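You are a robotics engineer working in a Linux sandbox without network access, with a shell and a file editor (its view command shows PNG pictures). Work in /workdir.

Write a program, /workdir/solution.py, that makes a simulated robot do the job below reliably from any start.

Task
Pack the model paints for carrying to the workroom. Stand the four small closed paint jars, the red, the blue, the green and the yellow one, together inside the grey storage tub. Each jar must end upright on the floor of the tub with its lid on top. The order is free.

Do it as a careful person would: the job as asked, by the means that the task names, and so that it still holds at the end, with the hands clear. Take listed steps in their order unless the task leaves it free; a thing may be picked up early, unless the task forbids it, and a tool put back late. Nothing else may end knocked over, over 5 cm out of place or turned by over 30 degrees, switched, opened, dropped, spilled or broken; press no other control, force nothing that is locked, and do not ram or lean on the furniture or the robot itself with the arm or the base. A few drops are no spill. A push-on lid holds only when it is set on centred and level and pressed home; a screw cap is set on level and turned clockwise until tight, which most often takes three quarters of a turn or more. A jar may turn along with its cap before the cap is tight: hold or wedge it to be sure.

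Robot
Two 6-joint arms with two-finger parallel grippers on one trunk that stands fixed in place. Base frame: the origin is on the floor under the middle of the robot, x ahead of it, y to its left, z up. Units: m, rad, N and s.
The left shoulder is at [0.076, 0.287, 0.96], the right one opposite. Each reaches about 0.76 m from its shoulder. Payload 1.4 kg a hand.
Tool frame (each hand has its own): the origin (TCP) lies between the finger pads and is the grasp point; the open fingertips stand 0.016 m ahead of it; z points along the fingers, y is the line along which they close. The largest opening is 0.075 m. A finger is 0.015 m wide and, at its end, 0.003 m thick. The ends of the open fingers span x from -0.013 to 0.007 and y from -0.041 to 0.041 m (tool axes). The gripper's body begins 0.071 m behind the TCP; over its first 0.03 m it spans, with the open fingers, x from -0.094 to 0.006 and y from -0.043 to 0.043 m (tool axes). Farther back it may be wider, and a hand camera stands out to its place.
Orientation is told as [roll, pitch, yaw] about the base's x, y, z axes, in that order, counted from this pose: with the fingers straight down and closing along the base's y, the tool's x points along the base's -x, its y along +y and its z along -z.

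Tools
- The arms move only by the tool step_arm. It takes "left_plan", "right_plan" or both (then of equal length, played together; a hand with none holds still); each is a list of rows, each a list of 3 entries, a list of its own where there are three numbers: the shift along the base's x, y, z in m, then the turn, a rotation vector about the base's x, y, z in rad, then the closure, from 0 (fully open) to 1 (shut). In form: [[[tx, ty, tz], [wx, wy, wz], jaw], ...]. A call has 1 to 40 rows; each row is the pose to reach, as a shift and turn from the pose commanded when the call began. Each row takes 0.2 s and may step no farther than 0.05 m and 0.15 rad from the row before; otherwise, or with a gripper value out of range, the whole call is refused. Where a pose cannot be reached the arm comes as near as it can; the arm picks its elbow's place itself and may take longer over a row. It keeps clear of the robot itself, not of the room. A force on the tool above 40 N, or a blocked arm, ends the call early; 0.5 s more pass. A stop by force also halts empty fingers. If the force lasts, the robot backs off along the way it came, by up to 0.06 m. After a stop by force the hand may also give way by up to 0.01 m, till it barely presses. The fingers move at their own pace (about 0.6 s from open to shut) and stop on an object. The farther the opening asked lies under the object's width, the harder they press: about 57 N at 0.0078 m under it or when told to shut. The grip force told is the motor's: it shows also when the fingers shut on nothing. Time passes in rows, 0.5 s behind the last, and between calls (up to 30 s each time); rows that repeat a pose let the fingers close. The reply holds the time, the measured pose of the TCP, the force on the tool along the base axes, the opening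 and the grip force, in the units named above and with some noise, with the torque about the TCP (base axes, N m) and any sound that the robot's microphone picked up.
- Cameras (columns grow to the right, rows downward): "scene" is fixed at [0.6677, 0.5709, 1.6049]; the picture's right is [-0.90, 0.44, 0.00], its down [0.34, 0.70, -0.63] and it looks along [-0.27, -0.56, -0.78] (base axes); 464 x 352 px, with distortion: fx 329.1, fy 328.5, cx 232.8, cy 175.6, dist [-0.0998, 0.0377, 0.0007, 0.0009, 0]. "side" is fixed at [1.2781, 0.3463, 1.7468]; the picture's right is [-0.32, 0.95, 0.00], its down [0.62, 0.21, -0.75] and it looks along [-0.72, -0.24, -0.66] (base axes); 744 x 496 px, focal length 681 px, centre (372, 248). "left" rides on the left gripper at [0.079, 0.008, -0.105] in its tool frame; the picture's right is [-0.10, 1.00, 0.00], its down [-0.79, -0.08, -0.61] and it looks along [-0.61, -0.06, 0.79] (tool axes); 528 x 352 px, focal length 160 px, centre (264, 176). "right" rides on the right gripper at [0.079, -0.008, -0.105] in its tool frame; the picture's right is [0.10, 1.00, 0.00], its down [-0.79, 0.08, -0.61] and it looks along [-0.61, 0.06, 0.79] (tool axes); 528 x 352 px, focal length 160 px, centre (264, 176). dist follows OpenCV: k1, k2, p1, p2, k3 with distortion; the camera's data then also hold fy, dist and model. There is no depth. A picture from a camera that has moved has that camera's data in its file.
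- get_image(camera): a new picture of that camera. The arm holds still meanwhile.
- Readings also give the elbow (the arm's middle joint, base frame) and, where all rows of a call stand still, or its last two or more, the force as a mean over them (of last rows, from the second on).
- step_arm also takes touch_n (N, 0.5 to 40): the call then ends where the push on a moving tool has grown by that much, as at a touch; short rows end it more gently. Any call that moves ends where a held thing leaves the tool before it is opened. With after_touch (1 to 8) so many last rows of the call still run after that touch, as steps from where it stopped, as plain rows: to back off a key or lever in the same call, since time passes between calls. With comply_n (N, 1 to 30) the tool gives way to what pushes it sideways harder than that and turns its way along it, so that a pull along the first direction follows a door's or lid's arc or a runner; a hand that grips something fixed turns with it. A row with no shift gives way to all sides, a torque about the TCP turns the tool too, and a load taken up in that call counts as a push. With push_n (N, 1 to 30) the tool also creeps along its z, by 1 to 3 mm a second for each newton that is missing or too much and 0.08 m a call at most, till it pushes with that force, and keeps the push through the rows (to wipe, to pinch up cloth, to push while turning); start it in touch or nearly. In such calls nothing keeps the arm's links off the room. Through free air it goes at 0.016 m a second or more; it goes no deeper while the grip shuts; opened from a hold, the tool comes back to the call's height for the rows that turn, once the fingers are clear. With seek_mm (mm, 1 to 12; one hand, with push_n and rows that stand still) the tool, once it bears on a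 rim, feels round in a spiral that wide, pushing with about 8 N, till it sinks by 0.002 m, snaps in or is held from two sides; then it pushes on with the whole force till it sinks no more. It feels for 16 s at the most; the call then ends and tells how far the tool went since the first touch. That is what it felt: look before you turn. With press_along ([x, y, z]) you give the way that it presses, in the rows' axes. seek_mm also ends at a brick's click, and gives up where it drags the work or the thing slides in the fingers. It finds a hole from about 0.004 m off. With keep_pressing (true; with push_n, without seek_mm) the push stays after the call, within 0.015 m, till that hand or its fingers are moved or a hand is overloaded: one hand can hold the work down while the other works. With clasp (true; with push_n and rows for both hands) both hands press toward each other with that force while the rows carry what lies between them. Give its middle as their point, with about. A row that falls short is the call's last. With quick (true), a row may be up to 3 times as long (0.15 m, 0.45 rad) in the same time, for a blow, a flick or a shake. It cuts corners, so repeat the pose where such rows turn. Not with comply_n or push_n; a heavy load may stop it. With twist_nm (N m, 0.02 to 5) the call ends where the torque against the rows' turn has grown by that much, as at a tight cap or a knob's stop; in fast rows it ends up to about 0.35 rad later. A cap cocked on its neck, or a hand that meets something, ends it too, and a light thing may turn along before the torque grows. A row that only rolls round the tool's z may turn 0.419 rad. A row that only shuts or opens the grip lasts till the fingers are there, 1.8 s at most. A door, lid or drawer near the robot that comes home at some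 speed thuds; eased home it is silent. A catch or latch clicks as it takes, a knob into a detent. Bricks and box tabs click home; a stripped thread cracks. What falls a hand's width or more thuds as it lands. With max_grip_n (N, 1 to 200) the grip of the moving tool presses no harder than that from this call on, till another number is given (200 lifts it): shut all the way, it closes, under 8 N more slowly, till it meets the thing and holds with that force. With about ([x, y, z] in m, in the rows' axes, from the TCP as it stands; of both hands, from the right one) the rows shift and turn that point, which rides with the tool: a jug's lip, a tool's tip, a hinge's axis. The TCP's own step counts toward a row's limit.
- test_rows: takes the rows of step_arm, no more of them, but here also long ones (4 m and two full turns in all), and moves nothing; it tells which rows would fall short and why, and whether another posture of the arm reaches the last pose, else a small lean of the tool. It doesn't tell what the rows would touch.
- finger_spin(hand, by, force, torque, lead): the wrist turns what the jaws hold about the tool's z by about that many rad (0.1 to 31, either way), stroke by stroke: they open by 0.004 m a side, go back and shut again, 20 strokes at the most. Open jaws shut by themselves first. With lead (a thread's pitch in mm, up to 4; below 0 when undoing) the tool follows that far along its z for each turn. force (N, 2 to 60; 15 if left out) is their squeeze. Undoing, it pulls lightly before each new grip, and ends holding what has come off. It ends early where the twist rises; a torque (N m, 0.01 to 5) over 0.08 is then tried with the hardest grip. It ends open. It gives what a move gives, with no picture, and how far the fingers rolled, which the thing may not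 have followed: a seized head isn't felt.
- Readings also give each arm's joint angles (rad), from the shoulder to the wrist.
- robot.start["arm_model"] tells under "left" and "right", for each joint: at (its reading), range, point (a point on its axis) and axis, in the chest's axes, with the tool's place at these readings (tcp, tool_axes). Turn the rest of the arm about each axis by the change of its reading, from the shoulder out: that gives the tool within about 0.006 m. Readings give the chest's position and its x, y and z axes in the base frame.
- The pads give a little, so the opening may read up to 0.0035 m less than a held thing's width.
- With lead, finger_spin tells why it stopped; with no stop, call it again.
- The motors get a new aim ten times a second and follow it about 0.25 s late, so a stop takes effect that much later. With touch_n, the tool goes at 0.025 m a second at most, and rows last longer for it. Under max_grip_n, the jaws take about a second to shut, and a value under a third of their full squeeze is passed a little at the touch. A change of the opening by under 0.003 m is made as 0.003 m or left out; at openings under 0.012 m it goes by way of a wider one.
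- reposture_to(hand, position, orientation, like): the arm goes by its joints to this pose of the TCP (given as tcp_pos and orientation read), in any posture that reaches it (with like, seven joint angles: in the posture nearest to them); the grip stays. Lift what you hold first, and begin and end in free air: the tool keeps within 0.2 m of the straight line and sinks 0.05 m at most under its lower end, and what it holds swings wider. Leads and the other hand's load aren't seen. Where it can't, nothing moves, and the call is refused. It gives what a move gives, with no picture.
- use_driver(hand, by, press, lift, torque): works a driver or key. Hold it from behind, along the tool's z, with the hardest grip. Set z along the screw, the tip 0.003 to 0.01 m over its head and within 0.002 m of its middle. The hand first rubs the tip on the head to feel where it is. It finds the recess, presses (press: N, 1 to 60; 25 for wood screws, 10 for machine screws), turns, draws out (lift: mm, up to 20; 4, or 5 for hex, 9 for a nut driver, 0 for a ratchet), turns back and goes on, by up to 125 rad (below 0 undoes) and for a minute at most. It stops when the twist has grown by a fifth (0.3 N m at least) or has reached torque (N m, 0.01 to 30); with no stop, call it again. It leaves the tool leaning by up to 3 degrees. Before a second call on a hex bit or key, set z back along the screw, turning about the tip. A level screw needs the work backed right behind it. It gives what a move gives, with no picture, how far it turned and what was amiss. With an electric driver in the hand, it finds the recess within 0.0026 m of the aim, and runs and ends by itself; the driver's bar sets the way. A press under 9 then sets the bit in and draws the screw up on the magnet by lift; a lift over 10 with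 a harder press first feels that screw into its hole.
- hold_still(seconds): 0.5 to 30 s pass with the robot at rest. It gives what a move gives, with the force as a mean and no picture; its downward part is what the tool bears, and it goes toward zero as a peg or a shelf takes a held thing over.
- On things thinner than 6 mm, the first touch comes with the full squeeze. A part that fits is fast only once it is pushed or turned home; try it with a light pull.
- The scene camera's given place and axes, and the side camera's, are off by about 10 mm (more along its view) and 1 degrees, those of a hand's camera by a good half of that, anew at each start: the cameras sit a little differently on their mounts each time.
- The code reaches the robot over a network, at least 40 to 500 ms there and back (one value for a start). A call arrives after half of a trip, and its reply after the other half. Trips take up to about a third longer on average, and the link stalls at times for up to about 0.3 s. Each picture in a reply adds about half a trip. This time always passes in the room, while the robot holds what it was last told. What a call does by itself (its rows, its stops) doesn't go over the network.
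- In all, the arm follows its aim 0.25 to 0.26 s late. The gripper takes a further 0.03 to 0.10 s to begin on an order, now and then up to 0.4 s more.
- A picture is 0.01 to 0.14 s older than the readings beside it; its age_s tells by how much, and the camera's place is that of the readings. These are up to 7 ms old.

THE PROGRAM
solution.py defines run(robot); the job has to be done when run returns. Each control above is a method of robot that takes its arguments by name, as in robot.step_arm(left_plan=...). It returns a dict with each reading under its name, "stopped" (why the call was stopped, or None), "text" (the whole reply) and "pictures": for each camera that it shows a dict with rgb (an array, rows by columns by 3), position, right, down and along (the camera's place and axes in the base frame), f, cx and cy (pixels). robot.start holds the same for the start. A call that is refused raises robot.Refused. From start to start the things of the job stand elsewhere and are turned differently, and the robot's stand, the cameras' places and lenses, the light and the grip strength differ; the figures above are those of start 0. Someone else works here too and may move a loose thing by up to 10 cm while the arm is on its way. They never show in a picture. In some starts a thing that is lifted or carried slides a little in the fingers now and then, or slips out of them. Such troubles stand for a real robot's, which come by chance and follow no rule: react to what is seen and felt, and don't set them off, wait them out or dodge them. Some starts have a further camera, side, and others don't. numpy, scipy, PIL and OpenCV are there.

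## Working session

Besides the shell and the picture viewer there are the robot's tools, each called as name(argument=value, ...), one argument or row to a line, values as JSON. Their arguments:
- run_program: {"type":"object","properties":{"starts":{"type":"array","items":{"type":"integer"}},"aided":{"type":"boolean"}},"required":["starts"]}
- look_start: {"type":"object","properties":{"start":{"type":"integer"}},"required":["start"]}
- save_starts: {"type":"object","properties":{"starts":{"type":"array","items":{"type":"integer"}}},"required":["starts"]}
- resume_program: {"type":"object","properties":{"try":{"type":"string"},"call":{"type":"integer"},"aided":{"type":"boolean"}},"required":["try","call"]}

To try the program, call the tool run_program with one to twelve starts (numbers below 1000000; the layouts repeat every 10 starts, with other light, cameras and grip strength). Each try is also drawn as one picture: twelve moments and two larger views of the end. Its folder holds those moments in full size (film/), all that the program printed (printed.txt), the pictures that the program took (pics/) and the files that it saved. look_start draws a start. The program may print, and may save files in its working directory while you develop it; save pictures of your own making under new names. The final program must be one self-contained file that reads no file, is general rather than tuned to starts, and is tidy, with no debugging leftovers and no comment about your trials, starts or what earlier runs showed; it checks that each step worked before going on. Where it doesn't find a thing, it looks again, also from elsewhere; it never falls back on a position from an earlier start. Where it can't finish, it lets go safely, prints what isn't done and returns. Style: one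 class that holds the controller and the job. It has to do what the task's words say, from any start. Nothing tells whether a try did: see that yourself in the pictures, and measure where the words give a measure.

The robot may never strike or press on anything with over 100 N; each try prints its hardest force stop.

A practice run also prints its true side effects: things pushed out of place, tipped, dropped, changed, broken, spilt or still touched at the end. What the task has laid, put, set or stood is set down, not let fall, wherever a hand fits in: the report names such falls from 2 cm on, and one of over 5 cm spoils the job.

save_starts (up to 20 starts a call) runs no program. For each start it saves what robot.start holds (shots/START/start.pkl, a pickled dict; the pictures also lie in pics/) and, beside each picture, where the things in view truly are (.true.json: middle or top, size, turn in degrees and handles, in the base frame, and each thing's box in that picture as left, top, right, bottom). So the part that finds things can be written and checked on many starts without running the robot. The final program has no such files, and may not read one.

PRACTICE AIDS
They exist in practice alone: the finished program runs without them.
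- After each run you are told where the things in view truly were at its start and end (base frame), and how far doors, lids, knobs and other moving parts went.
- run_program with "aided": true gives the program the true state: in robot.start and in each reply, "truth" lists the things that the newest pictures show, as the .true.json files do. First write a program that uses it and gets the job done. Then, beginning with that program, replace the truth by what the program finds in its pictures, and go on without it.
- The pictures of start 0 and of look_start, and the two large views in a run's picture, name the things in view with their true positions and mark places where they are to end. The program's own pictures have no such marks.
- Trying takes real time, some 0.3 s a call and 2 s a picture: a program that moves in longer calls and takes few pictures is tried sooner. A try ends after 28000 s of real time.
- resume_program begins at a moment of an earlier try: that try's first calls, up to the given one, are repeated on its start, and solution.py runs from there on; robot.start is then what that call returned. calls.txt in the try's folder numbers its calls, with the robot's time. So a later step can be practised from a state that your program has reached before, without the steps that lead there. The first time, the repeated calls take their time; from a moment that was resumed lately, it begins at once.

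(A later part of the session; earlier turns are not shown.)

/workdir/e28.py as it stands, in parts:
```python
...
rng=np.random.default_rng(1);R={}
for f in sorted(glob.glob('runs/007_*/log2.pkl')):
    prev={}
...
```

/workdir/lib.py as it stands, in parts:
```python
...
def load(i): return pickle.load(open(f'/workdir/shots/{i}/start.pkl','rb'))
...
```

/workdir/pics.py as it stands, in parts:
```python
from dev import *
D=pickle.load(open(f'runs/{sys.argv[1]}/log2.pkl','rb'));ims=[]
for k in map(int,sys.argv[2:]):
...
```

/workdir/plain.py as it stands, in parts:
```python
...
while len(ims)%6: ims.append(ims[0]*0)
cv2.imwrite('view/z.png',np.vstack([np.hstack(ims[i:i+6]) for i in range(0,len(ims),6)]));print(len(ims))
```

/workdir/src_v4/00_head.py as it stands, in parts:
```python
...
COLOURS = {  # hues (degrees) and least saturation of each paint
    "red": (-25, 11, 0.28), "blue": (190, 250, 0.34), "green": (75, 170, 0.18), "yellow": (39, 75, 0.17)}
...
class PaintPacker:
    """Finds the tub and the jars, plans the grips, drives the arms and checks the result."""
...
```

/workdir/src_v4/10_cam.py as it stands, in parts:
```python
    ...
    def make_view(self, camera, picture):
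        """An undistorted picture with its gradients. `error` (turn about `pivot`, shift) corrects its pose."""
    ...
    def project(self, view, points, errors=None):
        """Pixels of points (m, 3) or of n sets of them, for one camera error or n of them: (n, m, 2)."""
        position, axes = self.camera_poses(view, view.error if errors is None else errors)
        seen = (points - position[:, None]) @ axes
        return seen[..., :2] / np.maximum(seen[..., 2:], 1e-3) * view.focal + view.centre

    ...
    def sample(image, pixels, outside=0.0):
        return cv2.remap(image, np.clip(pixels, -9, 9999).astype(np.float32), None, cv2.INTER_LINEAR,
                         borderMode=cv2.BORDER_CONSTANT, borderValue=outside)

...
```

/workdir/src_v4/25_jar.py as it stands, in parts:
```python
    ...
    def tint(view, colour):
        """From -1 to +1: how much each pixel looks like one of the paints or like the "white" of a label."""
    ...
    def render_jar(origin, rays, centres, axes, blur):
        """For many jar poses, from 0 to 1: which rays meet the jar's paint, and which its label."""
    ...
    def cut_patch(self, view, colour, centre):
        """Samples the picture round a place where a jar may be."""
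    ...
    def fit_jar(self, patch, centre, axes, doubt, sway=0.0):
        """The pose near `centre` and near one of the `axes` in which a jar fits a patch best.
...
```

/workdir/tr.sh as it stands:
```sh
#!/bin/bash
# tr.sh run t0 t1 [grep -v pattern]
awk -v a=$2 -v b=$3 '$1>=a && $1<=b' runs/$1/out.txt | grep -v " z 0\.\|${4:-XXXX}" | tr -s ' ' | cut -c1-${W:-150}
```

run_program(
  starts=[9988,5544,2211,60606,10099],
  aided=true,
)

```text
start 9988: the program ran to its end; ended at 222 s after 146 calls; force stops 0; side effects: none; picture: runs/014_start9988/film.png
truly, at the start (base frame, m): paint pot middle [0.414, -0.396, 0.78], turned 18.0 degrees; tub top [0.478, -0.034, 0.76], turned -14.0 degrees; paint pot middle [0.546, -0.359, 0.78], turned 66.0 degrees; paint pot middle [0.435, 0.219, 0.78], turned 172.0 degrees; paint pot middle [0.466, 0.163, 0.78], turned -93.0 degrees; storage tub middle [0.478, -0.034, 0.811], turned -14.0 degrees
truly, at the end (base frame, m): paint pot middle [0.41, -0.083, 0.784], turned 105.0 degrees; tub top [0.478, -0.034, 0.76], turned -14.0 degrees; paint pot middle [0.493, -0.051, 0.784], turned 78.0 degrees; paint pot middle [0.447, 0.043, 0.784], turned -31.0 degrees; paint pot middle [0.379, -0.007, 0.784], turned -123.0 degrees; storage tub middle [0.478, -0.034, 0.811], turned -14.0 degrees
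truly, parts that move: desk lamp switch turns from 0 (shut) to 40 (open) degrees: -0 at the start, -0 to -0 on the way, -0 at the end; calculator plus key slides from 0 (shut) to 2 (open) mm: -0 at the start, -0 to -0 on the way, -0 at the end; calculator equals key slides from 0 (shut) to 2 (open) mm: -0 at the start, -0 to -0 on the way, -0 at the end; calculator point key slides from 0 (shut) to 2 (open) mm: -0 at the start, -0 to -0 on the way, -0 at the end; calculator minus key slides from 0 (shut) to 2 (open) mm: -0 at the start, -0 to -0 on the way, -0 at the end; calculator zero key slides from 0 (shut) to 2 (open) mm: -0 at the start, -0 to -0 on the way, -0 at the end; calculator three key slides from 0 (shut) to 2 (open) mm: -0 at the start, -0 to -0 on the way, -0 at the end; calculator one key slides from 0 (shut) to 2 (open) mm: -0 at the start, -0 to -0 on the way, -0 at the end
Done: all four jars stand upright in the tub.
t=221 239MB

start 5544: the program ran to its end; ended at 694 s after 513 calls; force stops 0; side effects: paint tipped; picture: runs/014_start5544/film.png
truly, at the start (base frame, m): paint pot middle [0.436, -0.206, 0.78], turned -173.0 degrees; tub top [0.58, 0.0, 0.76], turned 90.0 degrees; paint pot middle [0.586, -0.182, 0.78], turned -179.0 degrees; paint pot middle [0.592, 0.363, 0.78], turned 118.0 degrees; paint pot middle [0.5, 0.183, 0.78], turned 170.0 degrees; storage tub middle [0.58, 0.0, 0.811], turned 90.0 degrees
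truly, at the end (base frame, m): paint pot middle [0.565, 0.098, 0.784], turned -154.0 degrees; tub top [0.58, 0.001, 0.76], turned 90.0 degrees; paint pot middle [0.436, -0.198, 0.773], turned -78.0 degrees; paint pot middle [0.618, -0.013, 0.784], turned 56.0 degrees; paint pot middle [0.574, -0.101, 0.784], turned -168.0 degrees
truly, parts that move: calculator zero key slides from 0 (shut) to 2 (open) mm: -0 at the start, -0 to -0 on the way, -0 at the end; calculator point key slides from 0 (shut) to 2 (open) mm: -0 at the start, -0 to -0 on the way, -0 at the end; calculator one key slides from 0 (shut) to 2 (open) mm: -0 at the start, -0 to -0 on the way, -0 at the end; calculator equals key slides from 0 (shut) to 2 (open) mm: -0 at the start, -0 to -0 on the way, -0 at the end; calculator two key slides from 0 (shut) to 2 (open) mm: -0 at the start, -0 to -0 on the way, -0 at the end; calculator plus key slides from 0 (shut) to 2 (open) mm: -0 at the start, -0 to -0 on the way, -0 at the end; calculator three key slides from 0 (shut) to 2 (open) mm: -0 at the start, -0 to -0 on the way, -0 at the end; calculator minus key slides from 0 (shut) to 2 (open) mm: -0 at the start, -0 to -0 on the way, -0 at the end
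Not done: these jars were not seen upright in the tub: blue
t=693 332MB track@33 pick@33 locate@35 !!slip@167 track@198 pick@198 track@220 pick@220 pick@276 pick@318 track@412 pick@412 track@427 pick@427 track@444 pick@444 track@460 pick@460 track@477 pick@477 track@494 pick@494 track@509 pick@509 track@525 pick@525 track@541 pick@541 track@558 pick@558 track@573 pick@5

start 2211: the program ran to its end; ended at 261 s after 165 calls; force stops 0; side effects: none; picture: runs/014_start2211/film.png
truly, at the start (base frame, m): paint pot middle [0.521, -0.285, 0.78], turned 73.0 degrees; tub top [0.426, -0.022, 0.76], turned -10.0 degrees; paint pot middle [0.419, -0.286, 0.78], turned 122.0 degrees; paint pot middle [0.55, 0.305, 0.78], turned 57.0 degrees; paint pot middle [0.379, 0.28, 0.78], turned -86.0 degrees; storage tub middle [0.426, -0.022, 0.811], turned -10.0 degrees
truly, at the end (base frame, m): paint pot middle [0.489, -0.1, 0.784], turned 178.0 degrees; tub top [0.426, -0.022, 0.76], turned -10.0 degrees; paint pot middle [0.351, -0.058, 0.784], turned 175.0 degrees; paint pot middle [0.425, -0.007, 0.784], turned 40.0 degrees; paint pot middle [0.336, 0.008, 0.784], turned -115.0 degrees; desk lamp middle [0.655, -0.4, 1.041], turned 90.0 degrees; storage tub middle [0.426, -0.022, 0.811], turned -10.0 degrees; usb stick middle [0.64, -0.21, 0.76], turned 160.0 degrees; model lorry middle [0.67, 0.25, 0.776], turned 110.0 degrees; desk lamp switch middle [0.692, -0.37, 0.783], turned to -0.0 degrees (shut 0.0, open 40.0)
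truly, parts that move: desk lamp switch turns from 0 (shut) to 40 (open) degrees: -0 at the start, -0 to -0 on the way, -0 at the end; desk lamp arm turns from -15 (shut) to 35 (open) degrees: 0.1 at the start, 0.1 to 0.1 on the way, 0.1 at the end; calculator plus key slides from 0 (shut) to 2 (open) mm: -0 at the start, -0 to -0 on the way, -0 at the end; calculator equals key slides from 0 (shut) to 2 (open) mm: -0 at the start, -0 to -0 on the way, -0 at the end; calculator minus key slides from 0 (shut) to 2 (open) mm: -0 at the start, -0 to -0 on the way, -0 at the end; calculator zero key slides from 0 (shut) to 2 (open) mm: -0 at the start, -0 to -0 on the way, -0 at the end; calculator point key slides from 0 (shut) to 2 (open) mm: -0 at the start, -0 to -0 on the way, -0 at the end; calculator one key slides from 0 (shut) to 2 (open) mm: -0 at the start, -0 to -0 on the way, -0 at the end
Done: all four jars stand upright in the tub.
t=259 254MB !!slip@141

start 60606: the program ran to its end; ended at 200 s after 148 calls; force stops 0; side effects: none; picture: runs/014_start60606/film.png
truly, at the start (base frame, m): paint pot middle [0.439, -0.262, 0.78], turned 38.0 degrees; tub top [0.421, 0.018, 0.76], turned -175.0 degrees; paint pot middle [0.508, -0.289, 0.78], turned 146.0 degrees; paint pot middle [0.551, 0.203, 0.78], turned -64.0 degrees; paint pot middle [0.449, 0.173, 0.78], turned -88.0 degrees; storage tub middle [0.421, 0.018, 0.811], turned -175.0 degrees; computer power button middle [0.642, -0.574, 0.891], slid to -0.0 (shut 0.0, open 0.002)
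truly, at the end (base frame, m): paint pot middle [0.439, 0.004, 0.784], turned 36.0 degrees; tub top [0.421, 0.018, 0.76], turned -175.0 degrees; paint pot middle [0.358, -0.038, 0.784], turned -119.0 degrees; paint pot middle [0.313, 0.042, 0.784], turned -115.0 degrees; paint pot middle [0.419, 0.076, 0.784], turned 109.0 degrees; computer power button middle [0.642, -0.574, 0.891], slid to -0.0 (shut 0.0, open 0.002); desk lamp middle [0.655, -0.45, 1.041], turned 90.0 degrees; usb stick middle [0.64, -0.26, 0.76], turned 160.0 degrees; storage tub middle [0.421, 0.018, 0.811], turned -175.0 degrees; desk lamp arm middle [0.646, -0.134, 1.292], turned to 0.1 degrees (shut -15.0, open 35.0); desk lamp switch middle [0.692, -0.42, 0.783], turned to -0.0 degrees (shut 0.0, open 40.0); model lorry middle [0.67, 0.2, 0.776], turned 110.0 degrees
truly, parts that move: computer power button slides from 0 (shut) to 2 (open) mm: -0 at the start, -0 to -0 on the way, -0 at the end; desk lamp switch turns from 0 (shut) to 40 (open) degrees: -0 at the start, -0 to -0 on the way, -0 at the end; desk lamp arm turns from -15 (shut) to 35 (open) degrees: 0.1 at the start, 0.1 to 0.1 on the way, 0.1 at the end; calculator plus key slides from 0 (shut) to 2 (open) mm: -0 at the start, -0 to -0 on the way, -0 at the end; calculator minus key slides from 0 (shut) to 2 (open) mm: -0 at the start, -0 to -0 on the way, -0 at the end; calculator equals key slides from 0 (shut) to 2 (open) mm: -0 at the start, -0 to -0 on the way, -0 at the end; calculator point key slides from 0 (shut) to 2 (open) mm: -0 at the start, -0 to -0 on the way, -0 at the end; calculator zero key slides from 0 (shut) to 2 (open) mm: -0 at the start, -0 to -0 on the way, -0 at the end
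Done: all four jars stand upright in the tub.
t=199 254MB track@68 pick@68

start 10099: the program ran to its end; ended at 231 s after 145 calls; force stops 0; side effects: none; picture: runs/014_start10099/film.png
truly, at the start (base frame, m): paint pot middle [0.511, -0.373, 0.78], turned -3.0 degrees; tub top [0.508, -0.034, 0.76], turned 93.0 degrees; paint pot middle [0.543, -0.261, 0.78], turned -152.0 degrees; paint pot middle [0.572, 0.242, 0.78], turned 66.0 degrees; paint pot middle [0.418, 0.175, 0.78], turned -31.0 degrees; storage tub middle [0.508, -0.034, 0.811], turned 93.0 degrees
truly, at the end (base frame, m): paint pot middle [0.501, -0.136, 0.784], turned 166.0 degrees; tub top [0.508, -0.034, 0.76], turned 93.0 degrees; paint pot middle [0.499, -0.029, 0.784], turned -50.0 degrees; paint pot middle [0.469, 0.068, 0.784], turned -101.0 degrees; paint pot middle [0.554, 0.032, 0.784], turned 140.0 degrees; storage tub middle [0.508, -0.034, 0.811], turned 93.0 degrees; usb stick middle [0.69, -0.31, 0.76], turned 160.0 degrees
truly, parts that move: desk lamp switch turns from 0 (shut) to 40 (open) degrees: -0 at the start, -0 to -0 on the way, -0 at the end; desk lamp arm turns from -15 (shut) to 35 (open) degrees: 0.1 at the start, 0.1 to 0.1 on the way, 0.1 at the end; calculator plus key slides from 0 (shut) to 2 (open) mm: -0 at the start, -0 to -0 on the way, -0 at the end; calculator equals key slides from 0 (shut) to 2 (open) mm: -0 at the start, -0 to -0 on the way, -0 at the end; calculator minus key slides from 0 (shut) to 2 (open) mm: -0 at the start, -0 to -0 on the way, -0 at the end; calculator point key slides from 0 (shut) to 2 (open) mm: -0 at the start, -0 to -0 on the way, -0 at the end; calculator three key slides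 from 0 (shut) to 2 (open) mm: -0 at the start, -0 to -0 on the way, -0 at the end; calculator zero key slides from 0 (shut) to 2 (open) mm: -0 at the start, -0 to -0 on the way, -0 at the end
Done: all four jars stand upright in the tub.
t=230 236MB
```

```bash
cd /workdir && cp final_v4.py solution.py; W=150 ./tr.sh 014_start5544 160 445 "anchor\|/approach\| approach\| pick <\|/pick\|/look\|/set_d\|/deliver" | sed -E 's/(pic [0-9]+ [a-z]+) \[[^]]*\]\/[0-9]+ (\[[^]]*\]\/[0-9]+).*/\1 \2/' | head -170
```

```text
 161.8 move right [ 0.589 -0.181 0.78 ] [-1.524 -0.262 0.087] 0.012 0.002 => True n3 miss [-0.5 0.3 -1.6] F[-8.1, -0.8, 1.5] gap 0.0609
 161.8 pic 30 right [0.586, -0.182, 0.78]/0
 161.8 fit_jar => [ 0.588 -0.181 0.774] ax[0. 0. 1.] m0.83 s0.36 l0.00
 161.8 fit_jar => [ 0.588 -0.181 0.775] ax[0. 0. 1.] m0.83 s0.36 l0.00
 161.8 track right blue => True [-1.3 -1.5 3.6] [-1. 4. -6.]
 165.0 set_gap right 0.000 => True
 165.0 deliver <blue right [ 0.59 -0.183 0.775] [-88. -15. 5.]->[ 0.549 -0.017 0.784] [-75. -15. 6.] c7.4>
 167.8 !! stopped in row 9 (right hand): the held thing left the tool; the commanded pose is now the measured one ['heard: thud', 'stopped in row 9 (r
 167.8 move right [ 0.586 -0.181 0.925] [-1.524 -0.262 0.087] => False n1 miss [ 1.6 1.3 -6.3] F[1.9, -0.3, 1.0] gap 0.0218
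 167.8 free_hand 
 169.1 move right [ 0.586 -0.181 0.925] [-1.524 -0.262 0.087] 0.025 => True n1 miss [ 1.7 -0.3 1.1] F[8.5, 0.5, 1.8] gap 0.0
 170.7 set_gap right 0.075 => True
 170.7 /free_hand => None
 170.7 look_around 
 174.2 move right [ 0.35 -0.34 0.945] [-0. 0.35 0. ] => True n1 miss [ 1.4 -0.4 0.9] F[3.5, 0.5, 1.4] gap 0.075
 175.6 move right [ 0.35 -0.34 1.04] [-0. 0.35 0. ] => True n1 miss [-2.5 0.6 -2.7] F[-4.2, 0.8, -2.5] gap 0.075
 175.6 pic 31 scene [0.657, -0.177, 0.774]/90
 175.6 pic 32 right [0.657, -0.177, 0.774]/90
 175.6 pic 33 left [0.657, -0.177, 0.774]/90
 175.6 pic 34 side [0.657, -0.177, 0.774]/90
 175.6 locate red [scene right left side] => True [0.568 0.093 0.779] [[0.0, 0.0, 1.0], True]
 175.6 locate blue [scene right left side] => True [ 0.657 -0.175 0.768] [[0.98, 0.19, -0.0], False]
 175.6 locate green [scene right left side] => True [ 0.62 -0.015 0.779] [[0.0, 0.0, 1.0], True]
 175.6 locate yellow [scene right left side] => True [0.5 0.189 0.775] [[0.0, 0.0, 1.0], False]
 175.6 next_plan [blue yellow] => <yellow left [0.5 0.189 0.775] [-89. 45. 0.]->[ 0.566 -0.087 0.784] [-67. 45. 6.] c6.7>
 190.5 move left [0.499 0.237 0.925] [-1.557 0.785 0. ] => True n1 miss [-3.1 2. 1.1] F[-8.9, -1.2, -2.7] gap 0.0599
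 190.5 pic 35 left [0.657, -0.177, 0.774]/90
 190.5 locate yellow [left] => True [0.503 0.191 0.775] [[0.0, 0.0, 1.0], True]
 192.7 move left [0.503 0.191 0.925] [-1.551 0.785 0. ] => True n1 miss [ 1.4 -2.8 -3.5] F[9.1, 1.7, 2.3] gap 0.0599
 195.6 move left [0.503 0.191 0.84 ] [-1.551 0.785 0. ] 0.012 0.005 => True n2 miss [-0.3 1. -2. ] F[0.9, 0.6, 2.0] gap 0.0599
 195.6 pic 36 left [0.657, -0.177, 0.774]/90
 195.6 fit_jar => [0.506 0.195 0.777] ax[0. 0. 1.] m0.85 s1.00 l0.25
 195.6 fit_jar => [0.506 0.195 0.775] ax[0. 0. 1.] m0.85 s1.00 l0.26
 195.6 track left yellow => True [-0.9 -3.4 -2. ] [ 7. 7. -5.]
 196.9 move left [0.506 0.195 0.817] [-1.551 0.785 0. ] 0.012 0.002 => True n1 miss [-0.1 -1.3 -0.4] F[-1.5, -0.8, 2.8] gap 0.0599
 196.9 pic 37 left [0.657, -0.177, 0.774]/90
 196.9 fit_jar => [0.506 0.196 0.774] ax[0. 0. 1.] m0.84 s1.00 l0.32
 196.9 fit_jar => [0.506 0.196 0.775] ax[0. 0. 1.] m0.85 s1.00 l0.32
 196.9 track left yellow => True [-0.9 -3.4 -2. ] [ 7. 7. -4.]
 198.7 move left [0.506 0.196 0.78 ] [-1.551 0.785 0. ] 0.012 0.002 => True n1 miss [0.4 0.1 0.1] F[-2.4, 0.0, 2.2] gap 0.0599
 198.7 pic 38 left [0.657, -0.177, 0.774]/90
 198.7 fit_jar => [0.504 0.181 0.768] ax[0. 0. 1.] m0.61 s0.99 l0.18
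 198.7 fit_jar => [0.506 0.197 0.774] ax[0. 0. 1.] m0.54 s1.00 l0.10
 198.7 track left yellow => False [-0.9 -3.4 -2. ] [ 7. 7. -4.]
 202.5 move left [0.506 0.196 0.925] [-1.548 0.781 -0.004] => True n2 miss [ 0.8 0.5 -1.4] F[-1.9, -0.4, -2.3] gap 0.0599
 202.5 pic 39 left [0.657, -0.177, 0.774]/90
 202.5 locate yellow [left] => True [0.503 0.188 0.775] [[0.0, 0.0, 1.0], True]
 202.5 next_plan [blue yellow] => <yellow left [0.503 0.188 0.775] [-89. 45. 0.]->[ 0.566 -0.087 0.784] [-67. 45. 6.] c6.9>
 206.5 move left [0.503 0.236 0.925] [-1.557 0.785 0. ] => True n2 miss [0.6 1.7 3.3] F[-1.8, -0.4, 0.7] gap 0.0599
 206.5 pic 40 left [0.657, -0.177, 0.774]/90
 206.5 locate yellow [left] => True [0.503 0.189 0.775] [[0.0, 0.0, 1.0], True]
 209.4 move left [0.503 0.189 0.925] [-1.555 0.785 0. ] => True n2 miss [ 2.1 -0.8 1.1] F[3.4, 1.2, -0.8] gap 0.0599
 214.2 move left [0.503 0.189 0.84 ] [-1.555 0.785 0. ] 0.012 0.005 => True n4 miss [ 0.2 0.1 -3.7] F[6.7, 0.3, -0.5] gap 0.0599
 214.2 pic 41 left [0.657, -0.177, 0.774]/90
 214.2 fit_jar => [0.505 0.193 0.776] ax[0. 0. 1.] m0.85 s1.00 l0.25
 214.2 fit_jar => [0.505 0.193 0.775] ax[0. 0. 1.] m0.85 s1.00 l0.26
 214.2 track left yellow => True [-1.1 -3.3 -1.5] [ 6. 4. -5.]
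 217.5 move left [0.505 0.193 0.817] [-1.555 0.785 0. ] 0.012 0.002 => True n3 miss [-0.5 1.3 -1.3] F[-5.1, -2.0, 0.0] gap 0.0599
 217.5 pic 42 left [0.657, -0.177, 0.774]/90
 217.5 fit_jar => [0.505 0.193 0.774] ax[0. 0. 1.] m0.84 s1.00 l0.32
 217.5 fit_jar => [0.505 0.193 0.775] ax[0. 0. 1.] m0.84 s1.00 l0.32
 217.5 track left yellow => True [-1.1 -3.3 -1.5] [ 6. 4. -4.]
 220.1 move left [0.505 0.193 0.78 ] [-1.555 0.785 0. ] 0.012 0.002 => True n2 miss [-0. -0.3 -1.1] F[-5.7, -0.3, 1.8] gap 0.0599
 220.1 pic 43 left [0.657, -0.177, 0.774]/90
 220.1 fit_jar => [0.503 0.175 0.767] ax[0. 0. 1.] m0.58 s0.98 l0.14
 220.1 fit_jar => [0.504 0.194 0.773] ax[0. 0. 1.] m0.52 s1.00 l0.06
 220.1 track left yellow => False [-1.1 -3.3 -1.5] [ 6. 4. -4.]
 223.8 move left [0.505 0.193 0.925] [-1.557 0.784 0.001] => True n2 miss [0.3 0.9 0.2] F[-0.5, -0.1, -1.9] gap 0.0599
 223.8 pic 44 left [0.657, -0.177, 0.774]/90
 223.8 locate yellow [left] => True [0.503 0.188 0.775] [[0.0, 0.0, 1.0], True]
 223.8 next_plan [blue yellow] => <yellow left [0.503 0.188 0.775] [-89. 45. 0.]->[ 0.566 -0.087 0.784] [-67. 45. 6.] c6.9>
 227.8 move left [0.502 0.237 0.925] [-1.557 0.785 0. ] => True n2 miss [ 0.5 -0. -0.4] F[-10.6, -2.2, -2.8] gap 0.0599
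 227.8 pic 45 left [0.657, -0.177, 0.774]/90
 227.8 locate yellow [left] => True [0.504 0.19 0.775] [[0.0, 0.0, 1.0], True]
 230.8 move left [0.504 0.19 0.925] [-1.553 0.785 0. ] => True n2 miss [-1.8 -1.9 -3.8] F[-4.8, 0.3, -3.2] gap 0.0599
 233.9 move left [0.504 0.19 0.84 ] [-1.553 0.785 0. ] 0.012 0.005 => True n2 miss [-0.9 -1. -1.6] F[-3.9, -0.2, 0.8] gap 0.0599
 233.9 pic 46 left [0.657, -0.177, 0.774]/90
 233.9 fit_jar => [0.504 0.191 0.776] ax[0. 0. 1.] m0.85 s1.00 l0.26
 233.9 fit_jar => [0.504 0.191 0.775] ax[0. 0. 1.] m0.85 s1.00 l0.26
 233.9 track left yellow => True [-1. -3.6 -1.8] [ 6. 4. -5.]
 235.3 move left [0.504 0.191 0.817] [-1.553 0.785 0. ] 0.012 0.002 => True n1 miss [ 0.4 -0.9 1.1] F[5.3, 0.7, 0.4] gap 0.0599
 235.3 pic 47 left [0.657, -0.177, 0.774]/90
 235.3 fit_jar => [0.505 0.193 0.774] ax[0. 0. 1.] m0.84 s1.00 l0.30
 235.3 fit_jar => [0.505 0.193 0.774] ax[0. 0. 1.] m0.84 s1.00 l0.30
 235.3 track left yellow => True [-1. -3.6 -1.8] [ 6. 4. -4.]
 237.2 move left [0.505 0.193 0.78 ] [-1.553 0.785 0. ] 0.012 0.002 => True n1 miss [0. 0. 1.1] F[-0.5, -0.9, 2.9] gap 0.0599
 237.2 pic 48 left [0.657, -0.177, 0.774]/90
 237.2 fit_jar => [0.504 0.181 0.769] ax[0. 0. 1.] m0.63 s0.99 l0.28
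 237.2 fit_jar => [0.505 0.194 0.774] ax[0. 0. 1.] m0.56 s1.00 l0.20
 237.2 track left yellow => True [-1. -3.6 -1.8] [ 6. 4. -4.]
 240.4 set_gap left 0.000 => True
 240.4 deliver <yellow left [0.503 0.188 0.775] [-89. 45. 0.]->[ 0.566 -0.087 0.784] [-67. 45. 6.] c6.9>
 243.7 move left [0.505 0.194 0.925] [-1.553 0.785 0. ] => True n2 miss [1.8 1.5 1.7] F[-7.3, 0.1, -3.5] gap 0.0342
 243.7 pic 49 left [0.657, -0.177, 0.774]/90
 243.7 fit_jar => [0.504 0.175 0.909] ax[-0.04 -0.04 1. ] m0.65 s0.92 l-0.07
 243.7 check_load left => True [ 4. -0. 3.] [-0.705 0. -0.709]
 247.0 move left [ 0.566 -0.087 0.925] [-1.176 0.785 0.105] 0.025 => True n1 miss [-0.8 0.1 7.5] F[-12.5, 8.9, -3.6] gap 0.0342
 247.0 pic 50 left [0.657, -0.177, 0.774]/90
 247.0 fit_jar => [ 0.56 -0.091 0.921] ax[-0.18 -0.02 0.98] m0.82 s0.92 l-0.05
 247.0 check_load left => True [ 5. -0. 11.] [-0.713 -0. -0.701]
 247.0 choose_spot <yellow left [0.503 0.188 0.775] [-89. 45. 0.]->[ 0.566 -0.087 0.784] [-67. 45. 6.] c6.9> => 0.000
 247.0 set_down [ 0.566 -0.087 0.784] [-1.176 0.785 0.105]
 251.8 move left [ 0.566 -0.087 0.84 ] [-1.176 0.785 0.105] 0.018 0.004 => True n3 miss [ 1.1 -0.9 -3.1] F[7.5, -5.8, -0.1] gap 0.0342
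 253.2 move left [ 0.566 -0.087 0.798] [-1.176 0.785 0.105] 0.012 0.050 => True n1 miss [ 2.4 -1.7 9.9] F[0.1, -1.3, 1.5] gap 0.0342
 262.6 set_gap left 0.054 => True
 266.1 move left [ 0.571 -0.089 0.925] [-1.176 0.785 0.105] => True n2 miss [ 0.3 -0.4 -0.4] F[-7.7, 5.9, -2.4] gap 0.054
 266.1 pic 51 left [0.657, -0.177, 0.774]/90
 266.1 locate yellow [left] => True [ 0.574 -0.093 0.779] [[0.0, 0.0, 1.0], True]
 266.1 next_plan [blue] => <blue right [ 0.657 -0.175 0.768] [ 82. 50. -10.]->[ 0.437 -0.207 0.772] [-76. -10. 0.] c31.0>
 271.9 move left [0.35 0.34 0.945] [0. 0.35 0. ] => True n1 miss [3.1 0.1 5.9] F[0.3, -0.5, -0.4] gap 0.054
 273.1 move left [0.35 0.34 1.04] [0. 0.35 0. ] => True n1 miss [-5.8 0.4 -0.6] F[-4.5, -1.4, -3.8] gap 0.075
 276.7 move right [ 0.649 -0.231 0.925] [ 1.429 0.873 -0.175] => True n1 miss [ 1.6 -0.9 3.6] F[-11.1, 2.0, -0.8] gap 0.075
 276.7 pic 52 right [0.657, -0.177, 0.774]/90
 276.7 locate blue [right] => True [ 0.656 -0.18 0.768] [[0.99, 0.14, -0.0], True]
 276.7 pic 53 right [0.657, -0.177, 0.774]/90
 276.7 locate blue [right] => True [ 0.656 -0.18 0.768] [[0.99, 0.13, -0.0], True]
 276.7 next_plan [blue] => None
 276.7 look_around 
 283.7 move right [ 0.35 -0.34 0.945] [-0. 0.35 0. ] => True n1 miss [ 6.2 1. -2.6] F[4.3, -0.6, 1.8] gap 0.075
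 285.1 move right [ 0.35 -0.34 1.04] [-0. 0.35 0. ] => True n1 miss [-8.1 1.2 -1.3] F[-4.0, 0.3, -4.4] gap 0.075
 285.1 pic 54 scene [0.657, -0.177, 0.774]/90
 285.1 pic 55 right [0.657, -0.177, 0.774]/90
 285.1 pic 56 left [0.657, -0.177, 0.774]/90
 285.1 pic 57 side [0.657, -0.177, 0.774]/90
 285.1 locate red [scene right left side] => True [0.568 0.092 0.779] [[0.0, 0.0, 1.0], True]
 285.1 locate blue [scene right left side] => True [ 0.657 -0.175 0.768] [[0.98, 0.2, -0.0], True]
 285.1 locate green [scene right left side] => True [ 0.62 -0.015 0.779] [[0.0, 0.0, 1.0], True]
 285.1 locate yellow [scene right left side] => True [ 0.576 -0.096 0.779] [[0.0, 0.0, 1.0], True]
 285.1 next_plan [blue] => <blue right [ 0.657 -0.175 0.768] [ 82. 50. -10.]->[ 0.437 -0.207 0.772] [-76. -10. 0.] c30.6>
 301.3 move right [ 0.649 -0.232 0.925] [ 1.428 0.873 -0.175] => True n1 miss [ 1.6 -1.3 2.8] F[7.3, -0.8, 2.8] gap 0.075
 301.3 pic 58 right [0.657, -0.177, 0.774]/90
 301.3 locate blue [right] => True [ 0.658 -0.179 0.768] [[0.99, 0.15, -0.0], True]
 303.8 move right [ 0.658 -0.179 0.925] [ 1.421 0.873 -0.175] => True n1 miss [-0.6 -1.9 4.6] F[-10.4, 1.1, -1.8] gap 0.075
 306.1 move right [ 0.658 -0.179 0.836] [ 1.421 0.873 -0.175] 0.012 0.005 => True n1 miss [ 1.4 0.1 -1.3] F[-3.7, -0.8, -0.1] gap 0.075
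 306.1 pic 59 right [0.657, -0.177, 0.774]/90
 306.1 fit_jar => [ 0.658 -0.177 0.77 ] ax[ 0.99 0.15 -0.01] m0.85 s1.00 l0.29
 306.1 fit_jar => [ 0.658 -0.177 0.768] ax[ 0.99 0.15 -0.01] m0.85 s1.00 l0.09
 306.1 track right blue => True [-1.8 -2.4 2. ] [ 6. 4. -11.]
 307.7 move right [ 0.658 -0.177 0.813] [ 1.421 0.873 -0.175] 0.012 0.002 => True n1 miss [ 1. 0.5 -1.3] F[7.3, -1.6, -0.4] gap 0.075
 307.7 pic 60 right [0.657, -0.177, 0.774]/90
 307.7 fit_jar => [ 0.658 -0.177 0.767] ax[ 0.99 0.15 -0. ] m0.85 s1.00 l0.60
 307.7 fit_jar => [ 0.658 -0.177 0.767] ax[ 0.99 0.15 -0.01] m0.84 s1.00 l0.61
 307.7 track right blue => True [-1.8 -2.4 2. ] [ 6. 4. -10.]
 313.0 move right [ 0.658 -0.177 0.776] [ 1.421 0.873 -0.175] 0.012 0.002 => True n5 miss [-0.2 0.5 0.7] F[11.6, -0.7, -2.0] gap 0.075
 313.0 pic 61 right [0.657, -0.177, 0.774]/90
 313.0 fit_jar => [ 0.659 -0.175 0.766] ax[ 0.99 0.11 -0.02] m0.82 s1.00 l0.49
 313.0 fit_jar => [ 0.659 -0.175 0.768] ax[ 0.99 0.11 -0.01] m0.83 s1.00 l0.49
 313.0 track right blue => True [-1.8 -2.4 2. ] [ 6. 4. -9.]
 314.3 move right [ 0.659 -0.175 0.776] [ 1.421 0.873 -0.175] 0.012 0.003 => True n1 miss [ 0.7 -1.4 0.4] F[9.5, -0.6, -2.0] gap 0.075
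 316.7 set_gap right 0.000 => True
 318.0 set_gap right 0.075 => True
 321.7 move right [ 0.659 -0.176 0.925] [ 1.416 0.873 -0.172] => True n2 miss [ 0.6 -0.9 -2.9] F[-6.6, 1.4, -2.6] gap 0.0748
 321.7 pic 62 right [0.656, -0.177, 0.773]/90
 321.7 locate blue [right] => True [ 0.656 -0.179 0.768] [[0.99, 0.13, -0.0], True]
 321.7 next_plan [blue] => None
 321.7 look_around 
 327.5 move right [ 0.35 -0.34 0.945] [-0. 0.35 0. ] => True n1 miss [ 7. 4.2 12.6] F[5.4, -0.1, 1.2] gap 0.0748
 328.8 move right [ 0.35 -0.34 1.04] [-0. 0.35 0. ] => True n1 miss [-6.3 -2.5 -3.2] F[-4.4, 0.6, -4.3] gap 0.0748
 328.8 pic 63 scene [0.656, -0.177, 0.773]/90
 328.8 pic 64 right [0.656, -0.177, 0.773]/90
 328.8 pic 65 left [0.656, -0.177, 0.773]/90
 328.8 pic 66 side [0.656, -0.177, 0.773]/90
 328.8 locate red [scene right left side] => True [0.568 0.092 0.779] [[0.0, 0.0, 1.0], True]
 328.8 locate blue [scene right left side] => True [ 0.655 -0.174 0.768] [[0.98, 0.18, -0.0], True]
 328.8 locate green [scene right left side] => True [ 0.62 -0.016 0.779] [[0.0, 0.0, 1.0], True]
 328.8 locate yellow [scene right left side] => True [ 0.575 -0.095 0.779] [[0.0, 0.0, 1.0], True]
 328.8 next_plan [blue] => <blue right [ 0.655 -0.174 0.768] [-98. -30. 10.]->[ 0.437 -0.207 0.772] [59. 35. 0.] c30.1>
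 343.5 move right [ 0.655 -0.174 0.925] [-1.712 -0.524 0.175] => True n2 miss [ 0.5 -0.1 -6.9] F[3.7, -0.7, 1.5] gap 0.0748
 343.5 pic 67 right [0.656, -0.177, 0.773]/90
 343.5 locate blue [right] => True [ 0.657 -0.176 0.768] [[1.0, 0.06, -0.0], True]
```

```bash
cd /workdir && W=150 ./tr.sh 014_start5544 343 430 "anchor\|/approach\| approach\| pick <\|/pick\|/look\|/set_d\|/deliver" | sed -E 's/(pic [0-9]+ [a-z]+) \[[^]]*\]\/[0-9]+ (\[[^]]*\]\/[0-9]+).*/\1 \2/' | tail -62 | grep -v move;  W=150 ./tr.sh 014_start5544 28 60 "move\|anchor" | head -24
```

```text
 376.0 choose_spot <blue right [ 0.655 -0.174 0.768] [-98. -30. 10.]->[ 0.437 -0.207 0.772] [-31. 20. 6.] c30.1> => 0.194
 380.3 pic 73 right [0.43, -0.206, 0.92]/106
 380.3 fit_jar => [ 0.43 -0.204 0.916] ax[-0.49 -0.85 -0.19] m0.73 s0.97 l0.80
 380.3 check_load right => True [7. 0. 9.] [ 0. -1. 0.]
 380.3 choose_spot <blue right [ 0.655 -0.174 0.768] [-98. -30. 10.]->[ 0.437 -0.207 0.772] [-76. 5. 0.] c30.1> => 0.115
 383.0 pic 74 right [0.435, -0.198, 0.919]/102
 383.0 fit_jar => [ 0.437 -0.195 0.916] ax[-0.97 -0.23 -0.11] m0.79 s0.99 l0.71
 383.0 check_load right => True [8. 0. 9.] [ 0. -1. 0.]
 383.0 choose_spot <blue right [ 0.655 -0.174 0.768] [-98. -30. 10.]->[ 0.437 -0.207 0.772] [-76. -7. 0.] c30.1> => 0.021
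 384.8 set_down [ 0.437 -0.207 0.772] [-1.33 -0.122 0. ]
 393.9 set_gap right 0.068 => True
 396.9 pic 75 right [0.436, -0.198, 0.773]/90
 396.9 locate blue [right] => True [ 0.44 -0.196 0.768] [[-0.98, -0.22, -0.0], True]
 396.9 next_plan [blue] => <blue right [ 0.44 -0.196 0.768] [ 15. 45. -10.]->[0.532 0.035 0.784] [-70. -30. 6.] c18.9>
 403.2 pic 76 right [0.436, -0.198, 0.773]/90
 403.2 locate blue [right] => True [ 0.442 -0.2 0.768] [[-0.98, -0.22, -0.0], True]
 408.8 pic 77 right [0.436, -0.198, 0.773]/90
 408.8 fit_jar => [ 0.443 -0.199 0.766] ax[-0.98 -0.2 -0.05] m0.65 s1.00 l0.68
 408.8 fit_jar => [ 0.441 -0.199 0.767] ax[-0.98 -0.2 -0.05] m0.64 s1.00 l0.72
 408.8 track right blue => True [-3.4 -1. 2.3] [ 2. -3. -6.]
 410.2 pic 78 right [0.436, -0.198, 0.773]/90
 410.2 fit_jar => [ 0.443 -0.199 0.767] ax[-0.98 -0.2 -0.05] m0.60 s1.00 l0.62
 410.2 fit_jar => [ 0.442 -0.2 0.767] ax[-0.98 -0.21 -0.04] m0.59 s1.00 l0.65
 410.2 track right blue => True [-3.4 -1. 2.3] [ 2. -3. -6.]
 412.1 pic 79 right [0.436, -0.198, 0.773]/90
 412.1 fit_jar => [ 0.439 -0.2 0.768] ax[-0.98 -0.21 0.06] m0.49 s1.00 l0.07
 412.1 fit_jar => [ 0.44 -0.199 0.768] ax[-0.98 -0.19 0.04] m0.48 s1.00 l0.05
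 412.1 track right blue => False [-3.4 -1. 2.3] [ 2. -3. -6.]
 415.7 pic 80 right [0.436, -0.198, 0.773]/90
 415.7 locate blue [right] => True [ 0.439 -0.199 0.768] [[-0.98, -0.22, -0.0], True]
 415.7 next_plan [blue] => <blue right [ 0.439 -0.199 0.768] [ 15. 45. -10.]->[ 0.437 -0.207 0.78 ] [-61. -35. 0.] c20.7>
 418.9 pic 81 right [0.436, -0.198, 0.773]/90
 418.9 locate blue [right] => True [ 0.441 -0.199 0.768] [[-0.98, -0.19, -0.0], True]
 423.2 pic 82 right [0.436, -0.198, 0.773]/90
 423.2 fit_jar => [ 0.442 -0.2 0.767] ax[-0.98 -0.19 -0.05] m0.60 s1.00 l0.71
 423.2 fit_jar => [ 0.441 -0.2 0.767] ax[-0.98 -0.19 -0.05] m0.59 s1.00 l0.73
 423.2 track right blue => True [-3.2 -0.8 1.7] [ 1. -3. -6.]
 424.8 pic 83 right [0.436, -0.198, 0.773]/90
 424.8 fit_jar => [ 0.443 -0.2 0.767] ax[-0.98 -0.18 -0.06] m0.70 s1.00 l0.63
 424.8 fit_jar => [ 0.442 -0.2 0.767] ax[-0.98 -0.19 -0.04] m0.69 s1.00 l0.65
 424.8 track right blue => True [-3.2 -0.8 1.7] [ 1. -3. -6.]
 427.5 pic 84 right [0.436, -0.198, 0.773]/90
 427.5 fit_jar => [ 0.44 -0.2 0.768] ax[-0.98 -0.19 0.03] m0.43 s1.00 l0.13
 427.5 fit_jar => [ 0.441 -0.2 0.768] ax[-0.98 -0.17 0.03] m0.41 s1.00 l0.05
 427.5 track right blue => False [-3.2 -0.8 1.7] [ 1. -3. -6.]
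 33.7 pic 7 left [0.436, -0.206, 0.78]/0 [0.586, -0.182, 0.78]/0 [0.529, 0.405, 0.78]/0 [0.5, 0.183, 0.78]/0
 33.7 fit_jar => [0.637 0.359 0.831] ax[0. 0. 1.] m0.00 s0.28 l0.00
 33.7 fit_jar => [0.625 0.323 0.776] ax[0. 0. 1.] m0.00 s0.99 l-0.82
 33.7 track left green => False [ 0.5 -1.8 -1.6] [ 1. 3. -1.]
 33.7 /pick => False
 35.7 pic 8 left [0.436, -0.206, 0.78]/0 [0.586, -0.182, 0.78]/0 [0.529, 0.405, 0.78]/0 [0.5, 0.183, 0.78]/0
 35.7 locate green [left] => False [0.594 0.363 0.775] [[0.0, 0.0, 1.0], True]
 35.7 look_around 
 40.4 pic 9 scene [0.436, -0.206, 0.78]/0 [0.586, -0.182, 0.78]/0 [0.529, 0.405, 0.78]/0 [0.5, 0.183, 0.78]/0
 40.4 pic 10 right [0.436, -0.206, 0.78]/0 [0.586, -0.182, 0.78]/0 [0.529, 0.405, 0.78]/0 [0.5, 0.183, 0.78]/0
 40.4 pic 11 left [0.436, -0.206, 0.78]/0 [0.586, -0.182, 0.78]/0 [0.529, 0.405, 0.78]/0 [0.5, 0.183, 0.78]/0
 40.4 pic 12 side [0.436, -0.206, 0.78]/0 [0.586, -0.182, 0.78]/0 [0.529, 0.405, 0.78]/0 [0.5, 0.183, 0.78]/0
 40.4 locate red [scene right left side] => True [ 0.438 -0.207 0.775] [[0.0, 0.0, 1.0], False]
 40.4 locate blue [scene right left side] => True [ 0.59 -0.183 0.775] [[0.0, 0.0, 1.0], False]
 40.4 locate green [scene right left side] => True [0.536 0.41 0.775] [[0.0, 0.0, 1.0], False]
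 40.4 locate yellow [scene right left side] => True [0.501 0.188 0.775] [[0.0, 0.0, 1.0], False]
 40.4 /look_around => None
 40.4 next_plan [red blue green yellow] => <green left [0.536 0.41 0.775] [13. 35. 0.]->[0.615 0.001 0.784] [-43. 40. 0.] c3.8>
 40.4 approach <green left [0.536 0.41 0.775] [13. 35. 0.]->[0.615 0.001 0.784] [-43. 40. 0.] c3.8>
 53.2 pic 13 left [0.436, -0.206, 0.78]/0 [0.586, -0.182, 0.78]/0 [0.529, 0.405, 0.78]/0 [0.5, 0.183, 0.78]/0
 53.2 locate green [left] => True [0.535 0.407 0.775] [[0.0, 0.0, 1.0], True]
 53.2 /approach => True
 53.2 pick <green left [0.536 0.41 0.775] [13. 35. 0.]->[0.615 0.001 0.784] [-43. 40. 0.] c3.8>
 58.3 pic 14 left [0.436, -0.206, 0.78]/0 [0.586, -0.182, 0.78]/0 [0.529, 0.405, 0.78]/0 [0.5, 0.183, 0.78]/0
```

```bash
cd /workdir && cat > tints.py <<'E'
from dev import *
# picture and paint tint: RUN k:colour ...
D=pickle.load(open(f'runs/{sys.argv[1]}/log2.pkl','rb'));ims=[];c=PaintPacker(SimpleNamespace(start=D['start']))
for a,m in zip(c.arms,D['mount']): a.mount=m
top,bot=[],[]
for s in sys.argv[2:]:
    k,col=s.split(':');l=D['log'][int(k)];c.state=l['state'];v=c.make_view(l['cam'],l['pic']);t=c.tint(v,col)
    cut=lambda im:cv2.resize(np.ascontiguousarray(im[70:250,174:354]),(320,320))
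    im=cut(v.rgb[:,:,::-1]);cv2.putText(im,s,(4,16),0,.6,(0,255,255),2);top.append(im)
    bot.append(cut(np.dstack([t*127+128,t*127+128,(t*127+128)*(1-v.hidden)+128*v.hidden]).astype(np.uint8)))
cv2.imwrite('view/z.png',np.vstack([np.hstack(top),np.hstack(bot)]))
E
python3 tints.py 014_start5544 38:yellow 43:yellow 77:blue 79:blue 84:blue
```

```text
(no output)
```

View /workdir/view/z.png

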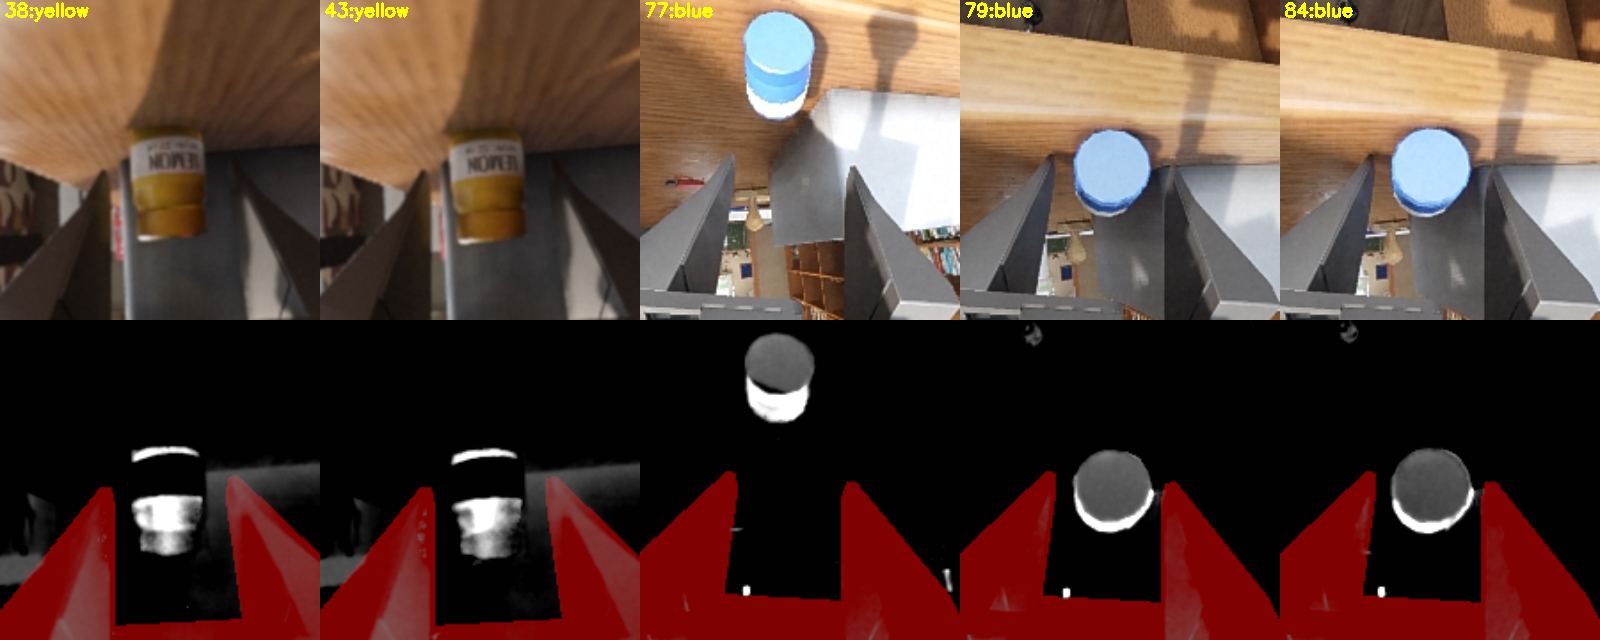

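```bash
cd /workdir && export OMP_NUM_THREADS=1 OPENBLAS_NUM_THREADS=1 && cat > e35.py <<'E'
from dev import *
from multiprocessing import Pool
def go(f):
    D=pickle.load(open(f,'rb'));c=PaintPacker(SimpleNamespace(start=D['start']));out=[]
    for a,m in zip(c.arms,D['mount']): a.mount=m
    L=open(f.replace('log2.pkl','out.txt')).read().split('\n');cols={};k=None
    for l in L:
        w=l.split()
        if len(w)>2 and w[1]=='pic': k=int(w[2])
        if len(w)>3 and w[1]=='track': cols[k]=w[3]
    for k,col in cols.items():
        l=D['log'][k];c.state=l['state'];c.tub,c.desk=l.get('tub',D['tub']),l.get('desk',D['desk']);v=c.make_view(l['cam'],l['pic']);v.error=l['error']
        if 'jars' not in l: continue
        ce,ax=l['jars'][col];p=c.cut_patch(v,col,ce);fit=c.fit_jar(p,ce,ax,np.array([.008,.008,.002]),0 if ax[2] else .08)
        paint,label=(x[0] for x in c.render_jar(p.origin,p.rays,fit.centre[None],fit.axis[None],.007))
        px=c.project(v,p.origin+p.rays*.2);hsv=cv2.cvtColor(c.sample(cv2.GaussianBlur(v.rgb.astype(np.float32)/255,(0,0),.6),px),cv2.COLOR_RGB2HSV)[0];hsv[:,0]=(hsv[:,0]+60)%360-60
        ok=p.shown>.9
        out.append((f.split('/')[1],k,col,fit.match,fit.shown,hsv[ok&(paint>.99)],hsv[ok&(paint+label<.01)][::3],hsv[ok&(label>.99)],fit.centre))
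    return out
with Pool(2) as p:R=sum(p.map(go,[f for f in sorted(glob.glob('runs/*/log2.pkl')) if f>'runs/007'],1),[])
pickle.dump(R,open('/tmp/%s.pkl'%sys.argv[1],'wb'))
for col in COLOURS:
    m=np.array([r[3] for r in R if r[2]==col and r[4]>.3 and r[3]>.02]);print(col,len(m),np.percentile(m,[0,1,5,20,50]).round(2))
print([(r[0],r[1],r[2][0],round(float(r[3]),2)) for r in R if r[4]>.3 and .02<r[3]<.68 and not(r[0]=='014_start5544' and r[1]>85)])
E
time python3 e35.py old; cat > e36.py <<'E'
from dev import *
R=pickle.load(open('/tmp/old.pkl','rb'));R=[r for r in R if r[3]>.3 and r[4]>.5]
bg=np.vstack([r[6] for r in R]+[r[7] for r in R]);rows=[]
for col,(lo,hi) in dict(red=(-40,40),blue=(170,270),green=(50,180),yellow=(10,90)).items():
    P=np.vstack([r[5] for r in R if r[2]==col]);ims=[]
    for i,rg in((0,(lo,hi)),(2,(0,1))):
        B=bg if i==0 else bg[(bg[:,0]>COLOURS[col][0])&(bg[:,0]<COLOURS[col][1])]
        h=[np.log1p(np.histogram2d(1-x[:,1],x[:,i],100,[(0,1),rg])[0])*45 for x in(P,B)]
        im=cv2.resize(np.dstack([0*h[0],h[0],h[1]]).clip(0,255).astype(np.uint8),(400,400),interpolation=0)
        for t in range(0,400,40): im[t,::4]=160;im[::4,t]=160
        cv2.putText(im,'%s sat/%s %s'%(col,'hsv'[i],rg),(4,14),0,.5,(255,255,255),1);ims.append(im)
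    rows.append(np.vstack(ims))
cv2.imwrite('view/z.png',np.hstack(rows))
E
python3 e36.py
```

```text
red 206 [0.73 0.75 0.8  0.85 0.89]
blue 248 [0.33 0.39 0.47 0.82 0.89]
green 213 [0.4  0.66 0.75 0.83 0.89]
yellow 220 [0.57 0.61 0.78 0.84 0.87]
[('008_start42', 49, 'g', 0.4), ('008_start43', 21, 'b', 0.47), ('009_start44', 62, 'g', 0.68), ('009_start52', 42, 'y', 0.57), ('010_start66', 63, 'g', 0.64), ('010_start66', 64, 'g', 0.66), ('014_start5544', 38, 'y', 0.61), ('014_start5544', 43, 'y', 0.58), ('014_start5544', 48, 'y', 0.62), ('014_start5544', 77, 'b', 0.65), ('014_start5544', 78, 'b', 0.59), ('014_start5544', 79, 'b', 0.48), ('014_start5544', 82, 'b', 0.6), ('014_start5544', 84, 'b', 0.43)]
real	0m41.976s
user	1m11.815s
sys	0m5.384s
```

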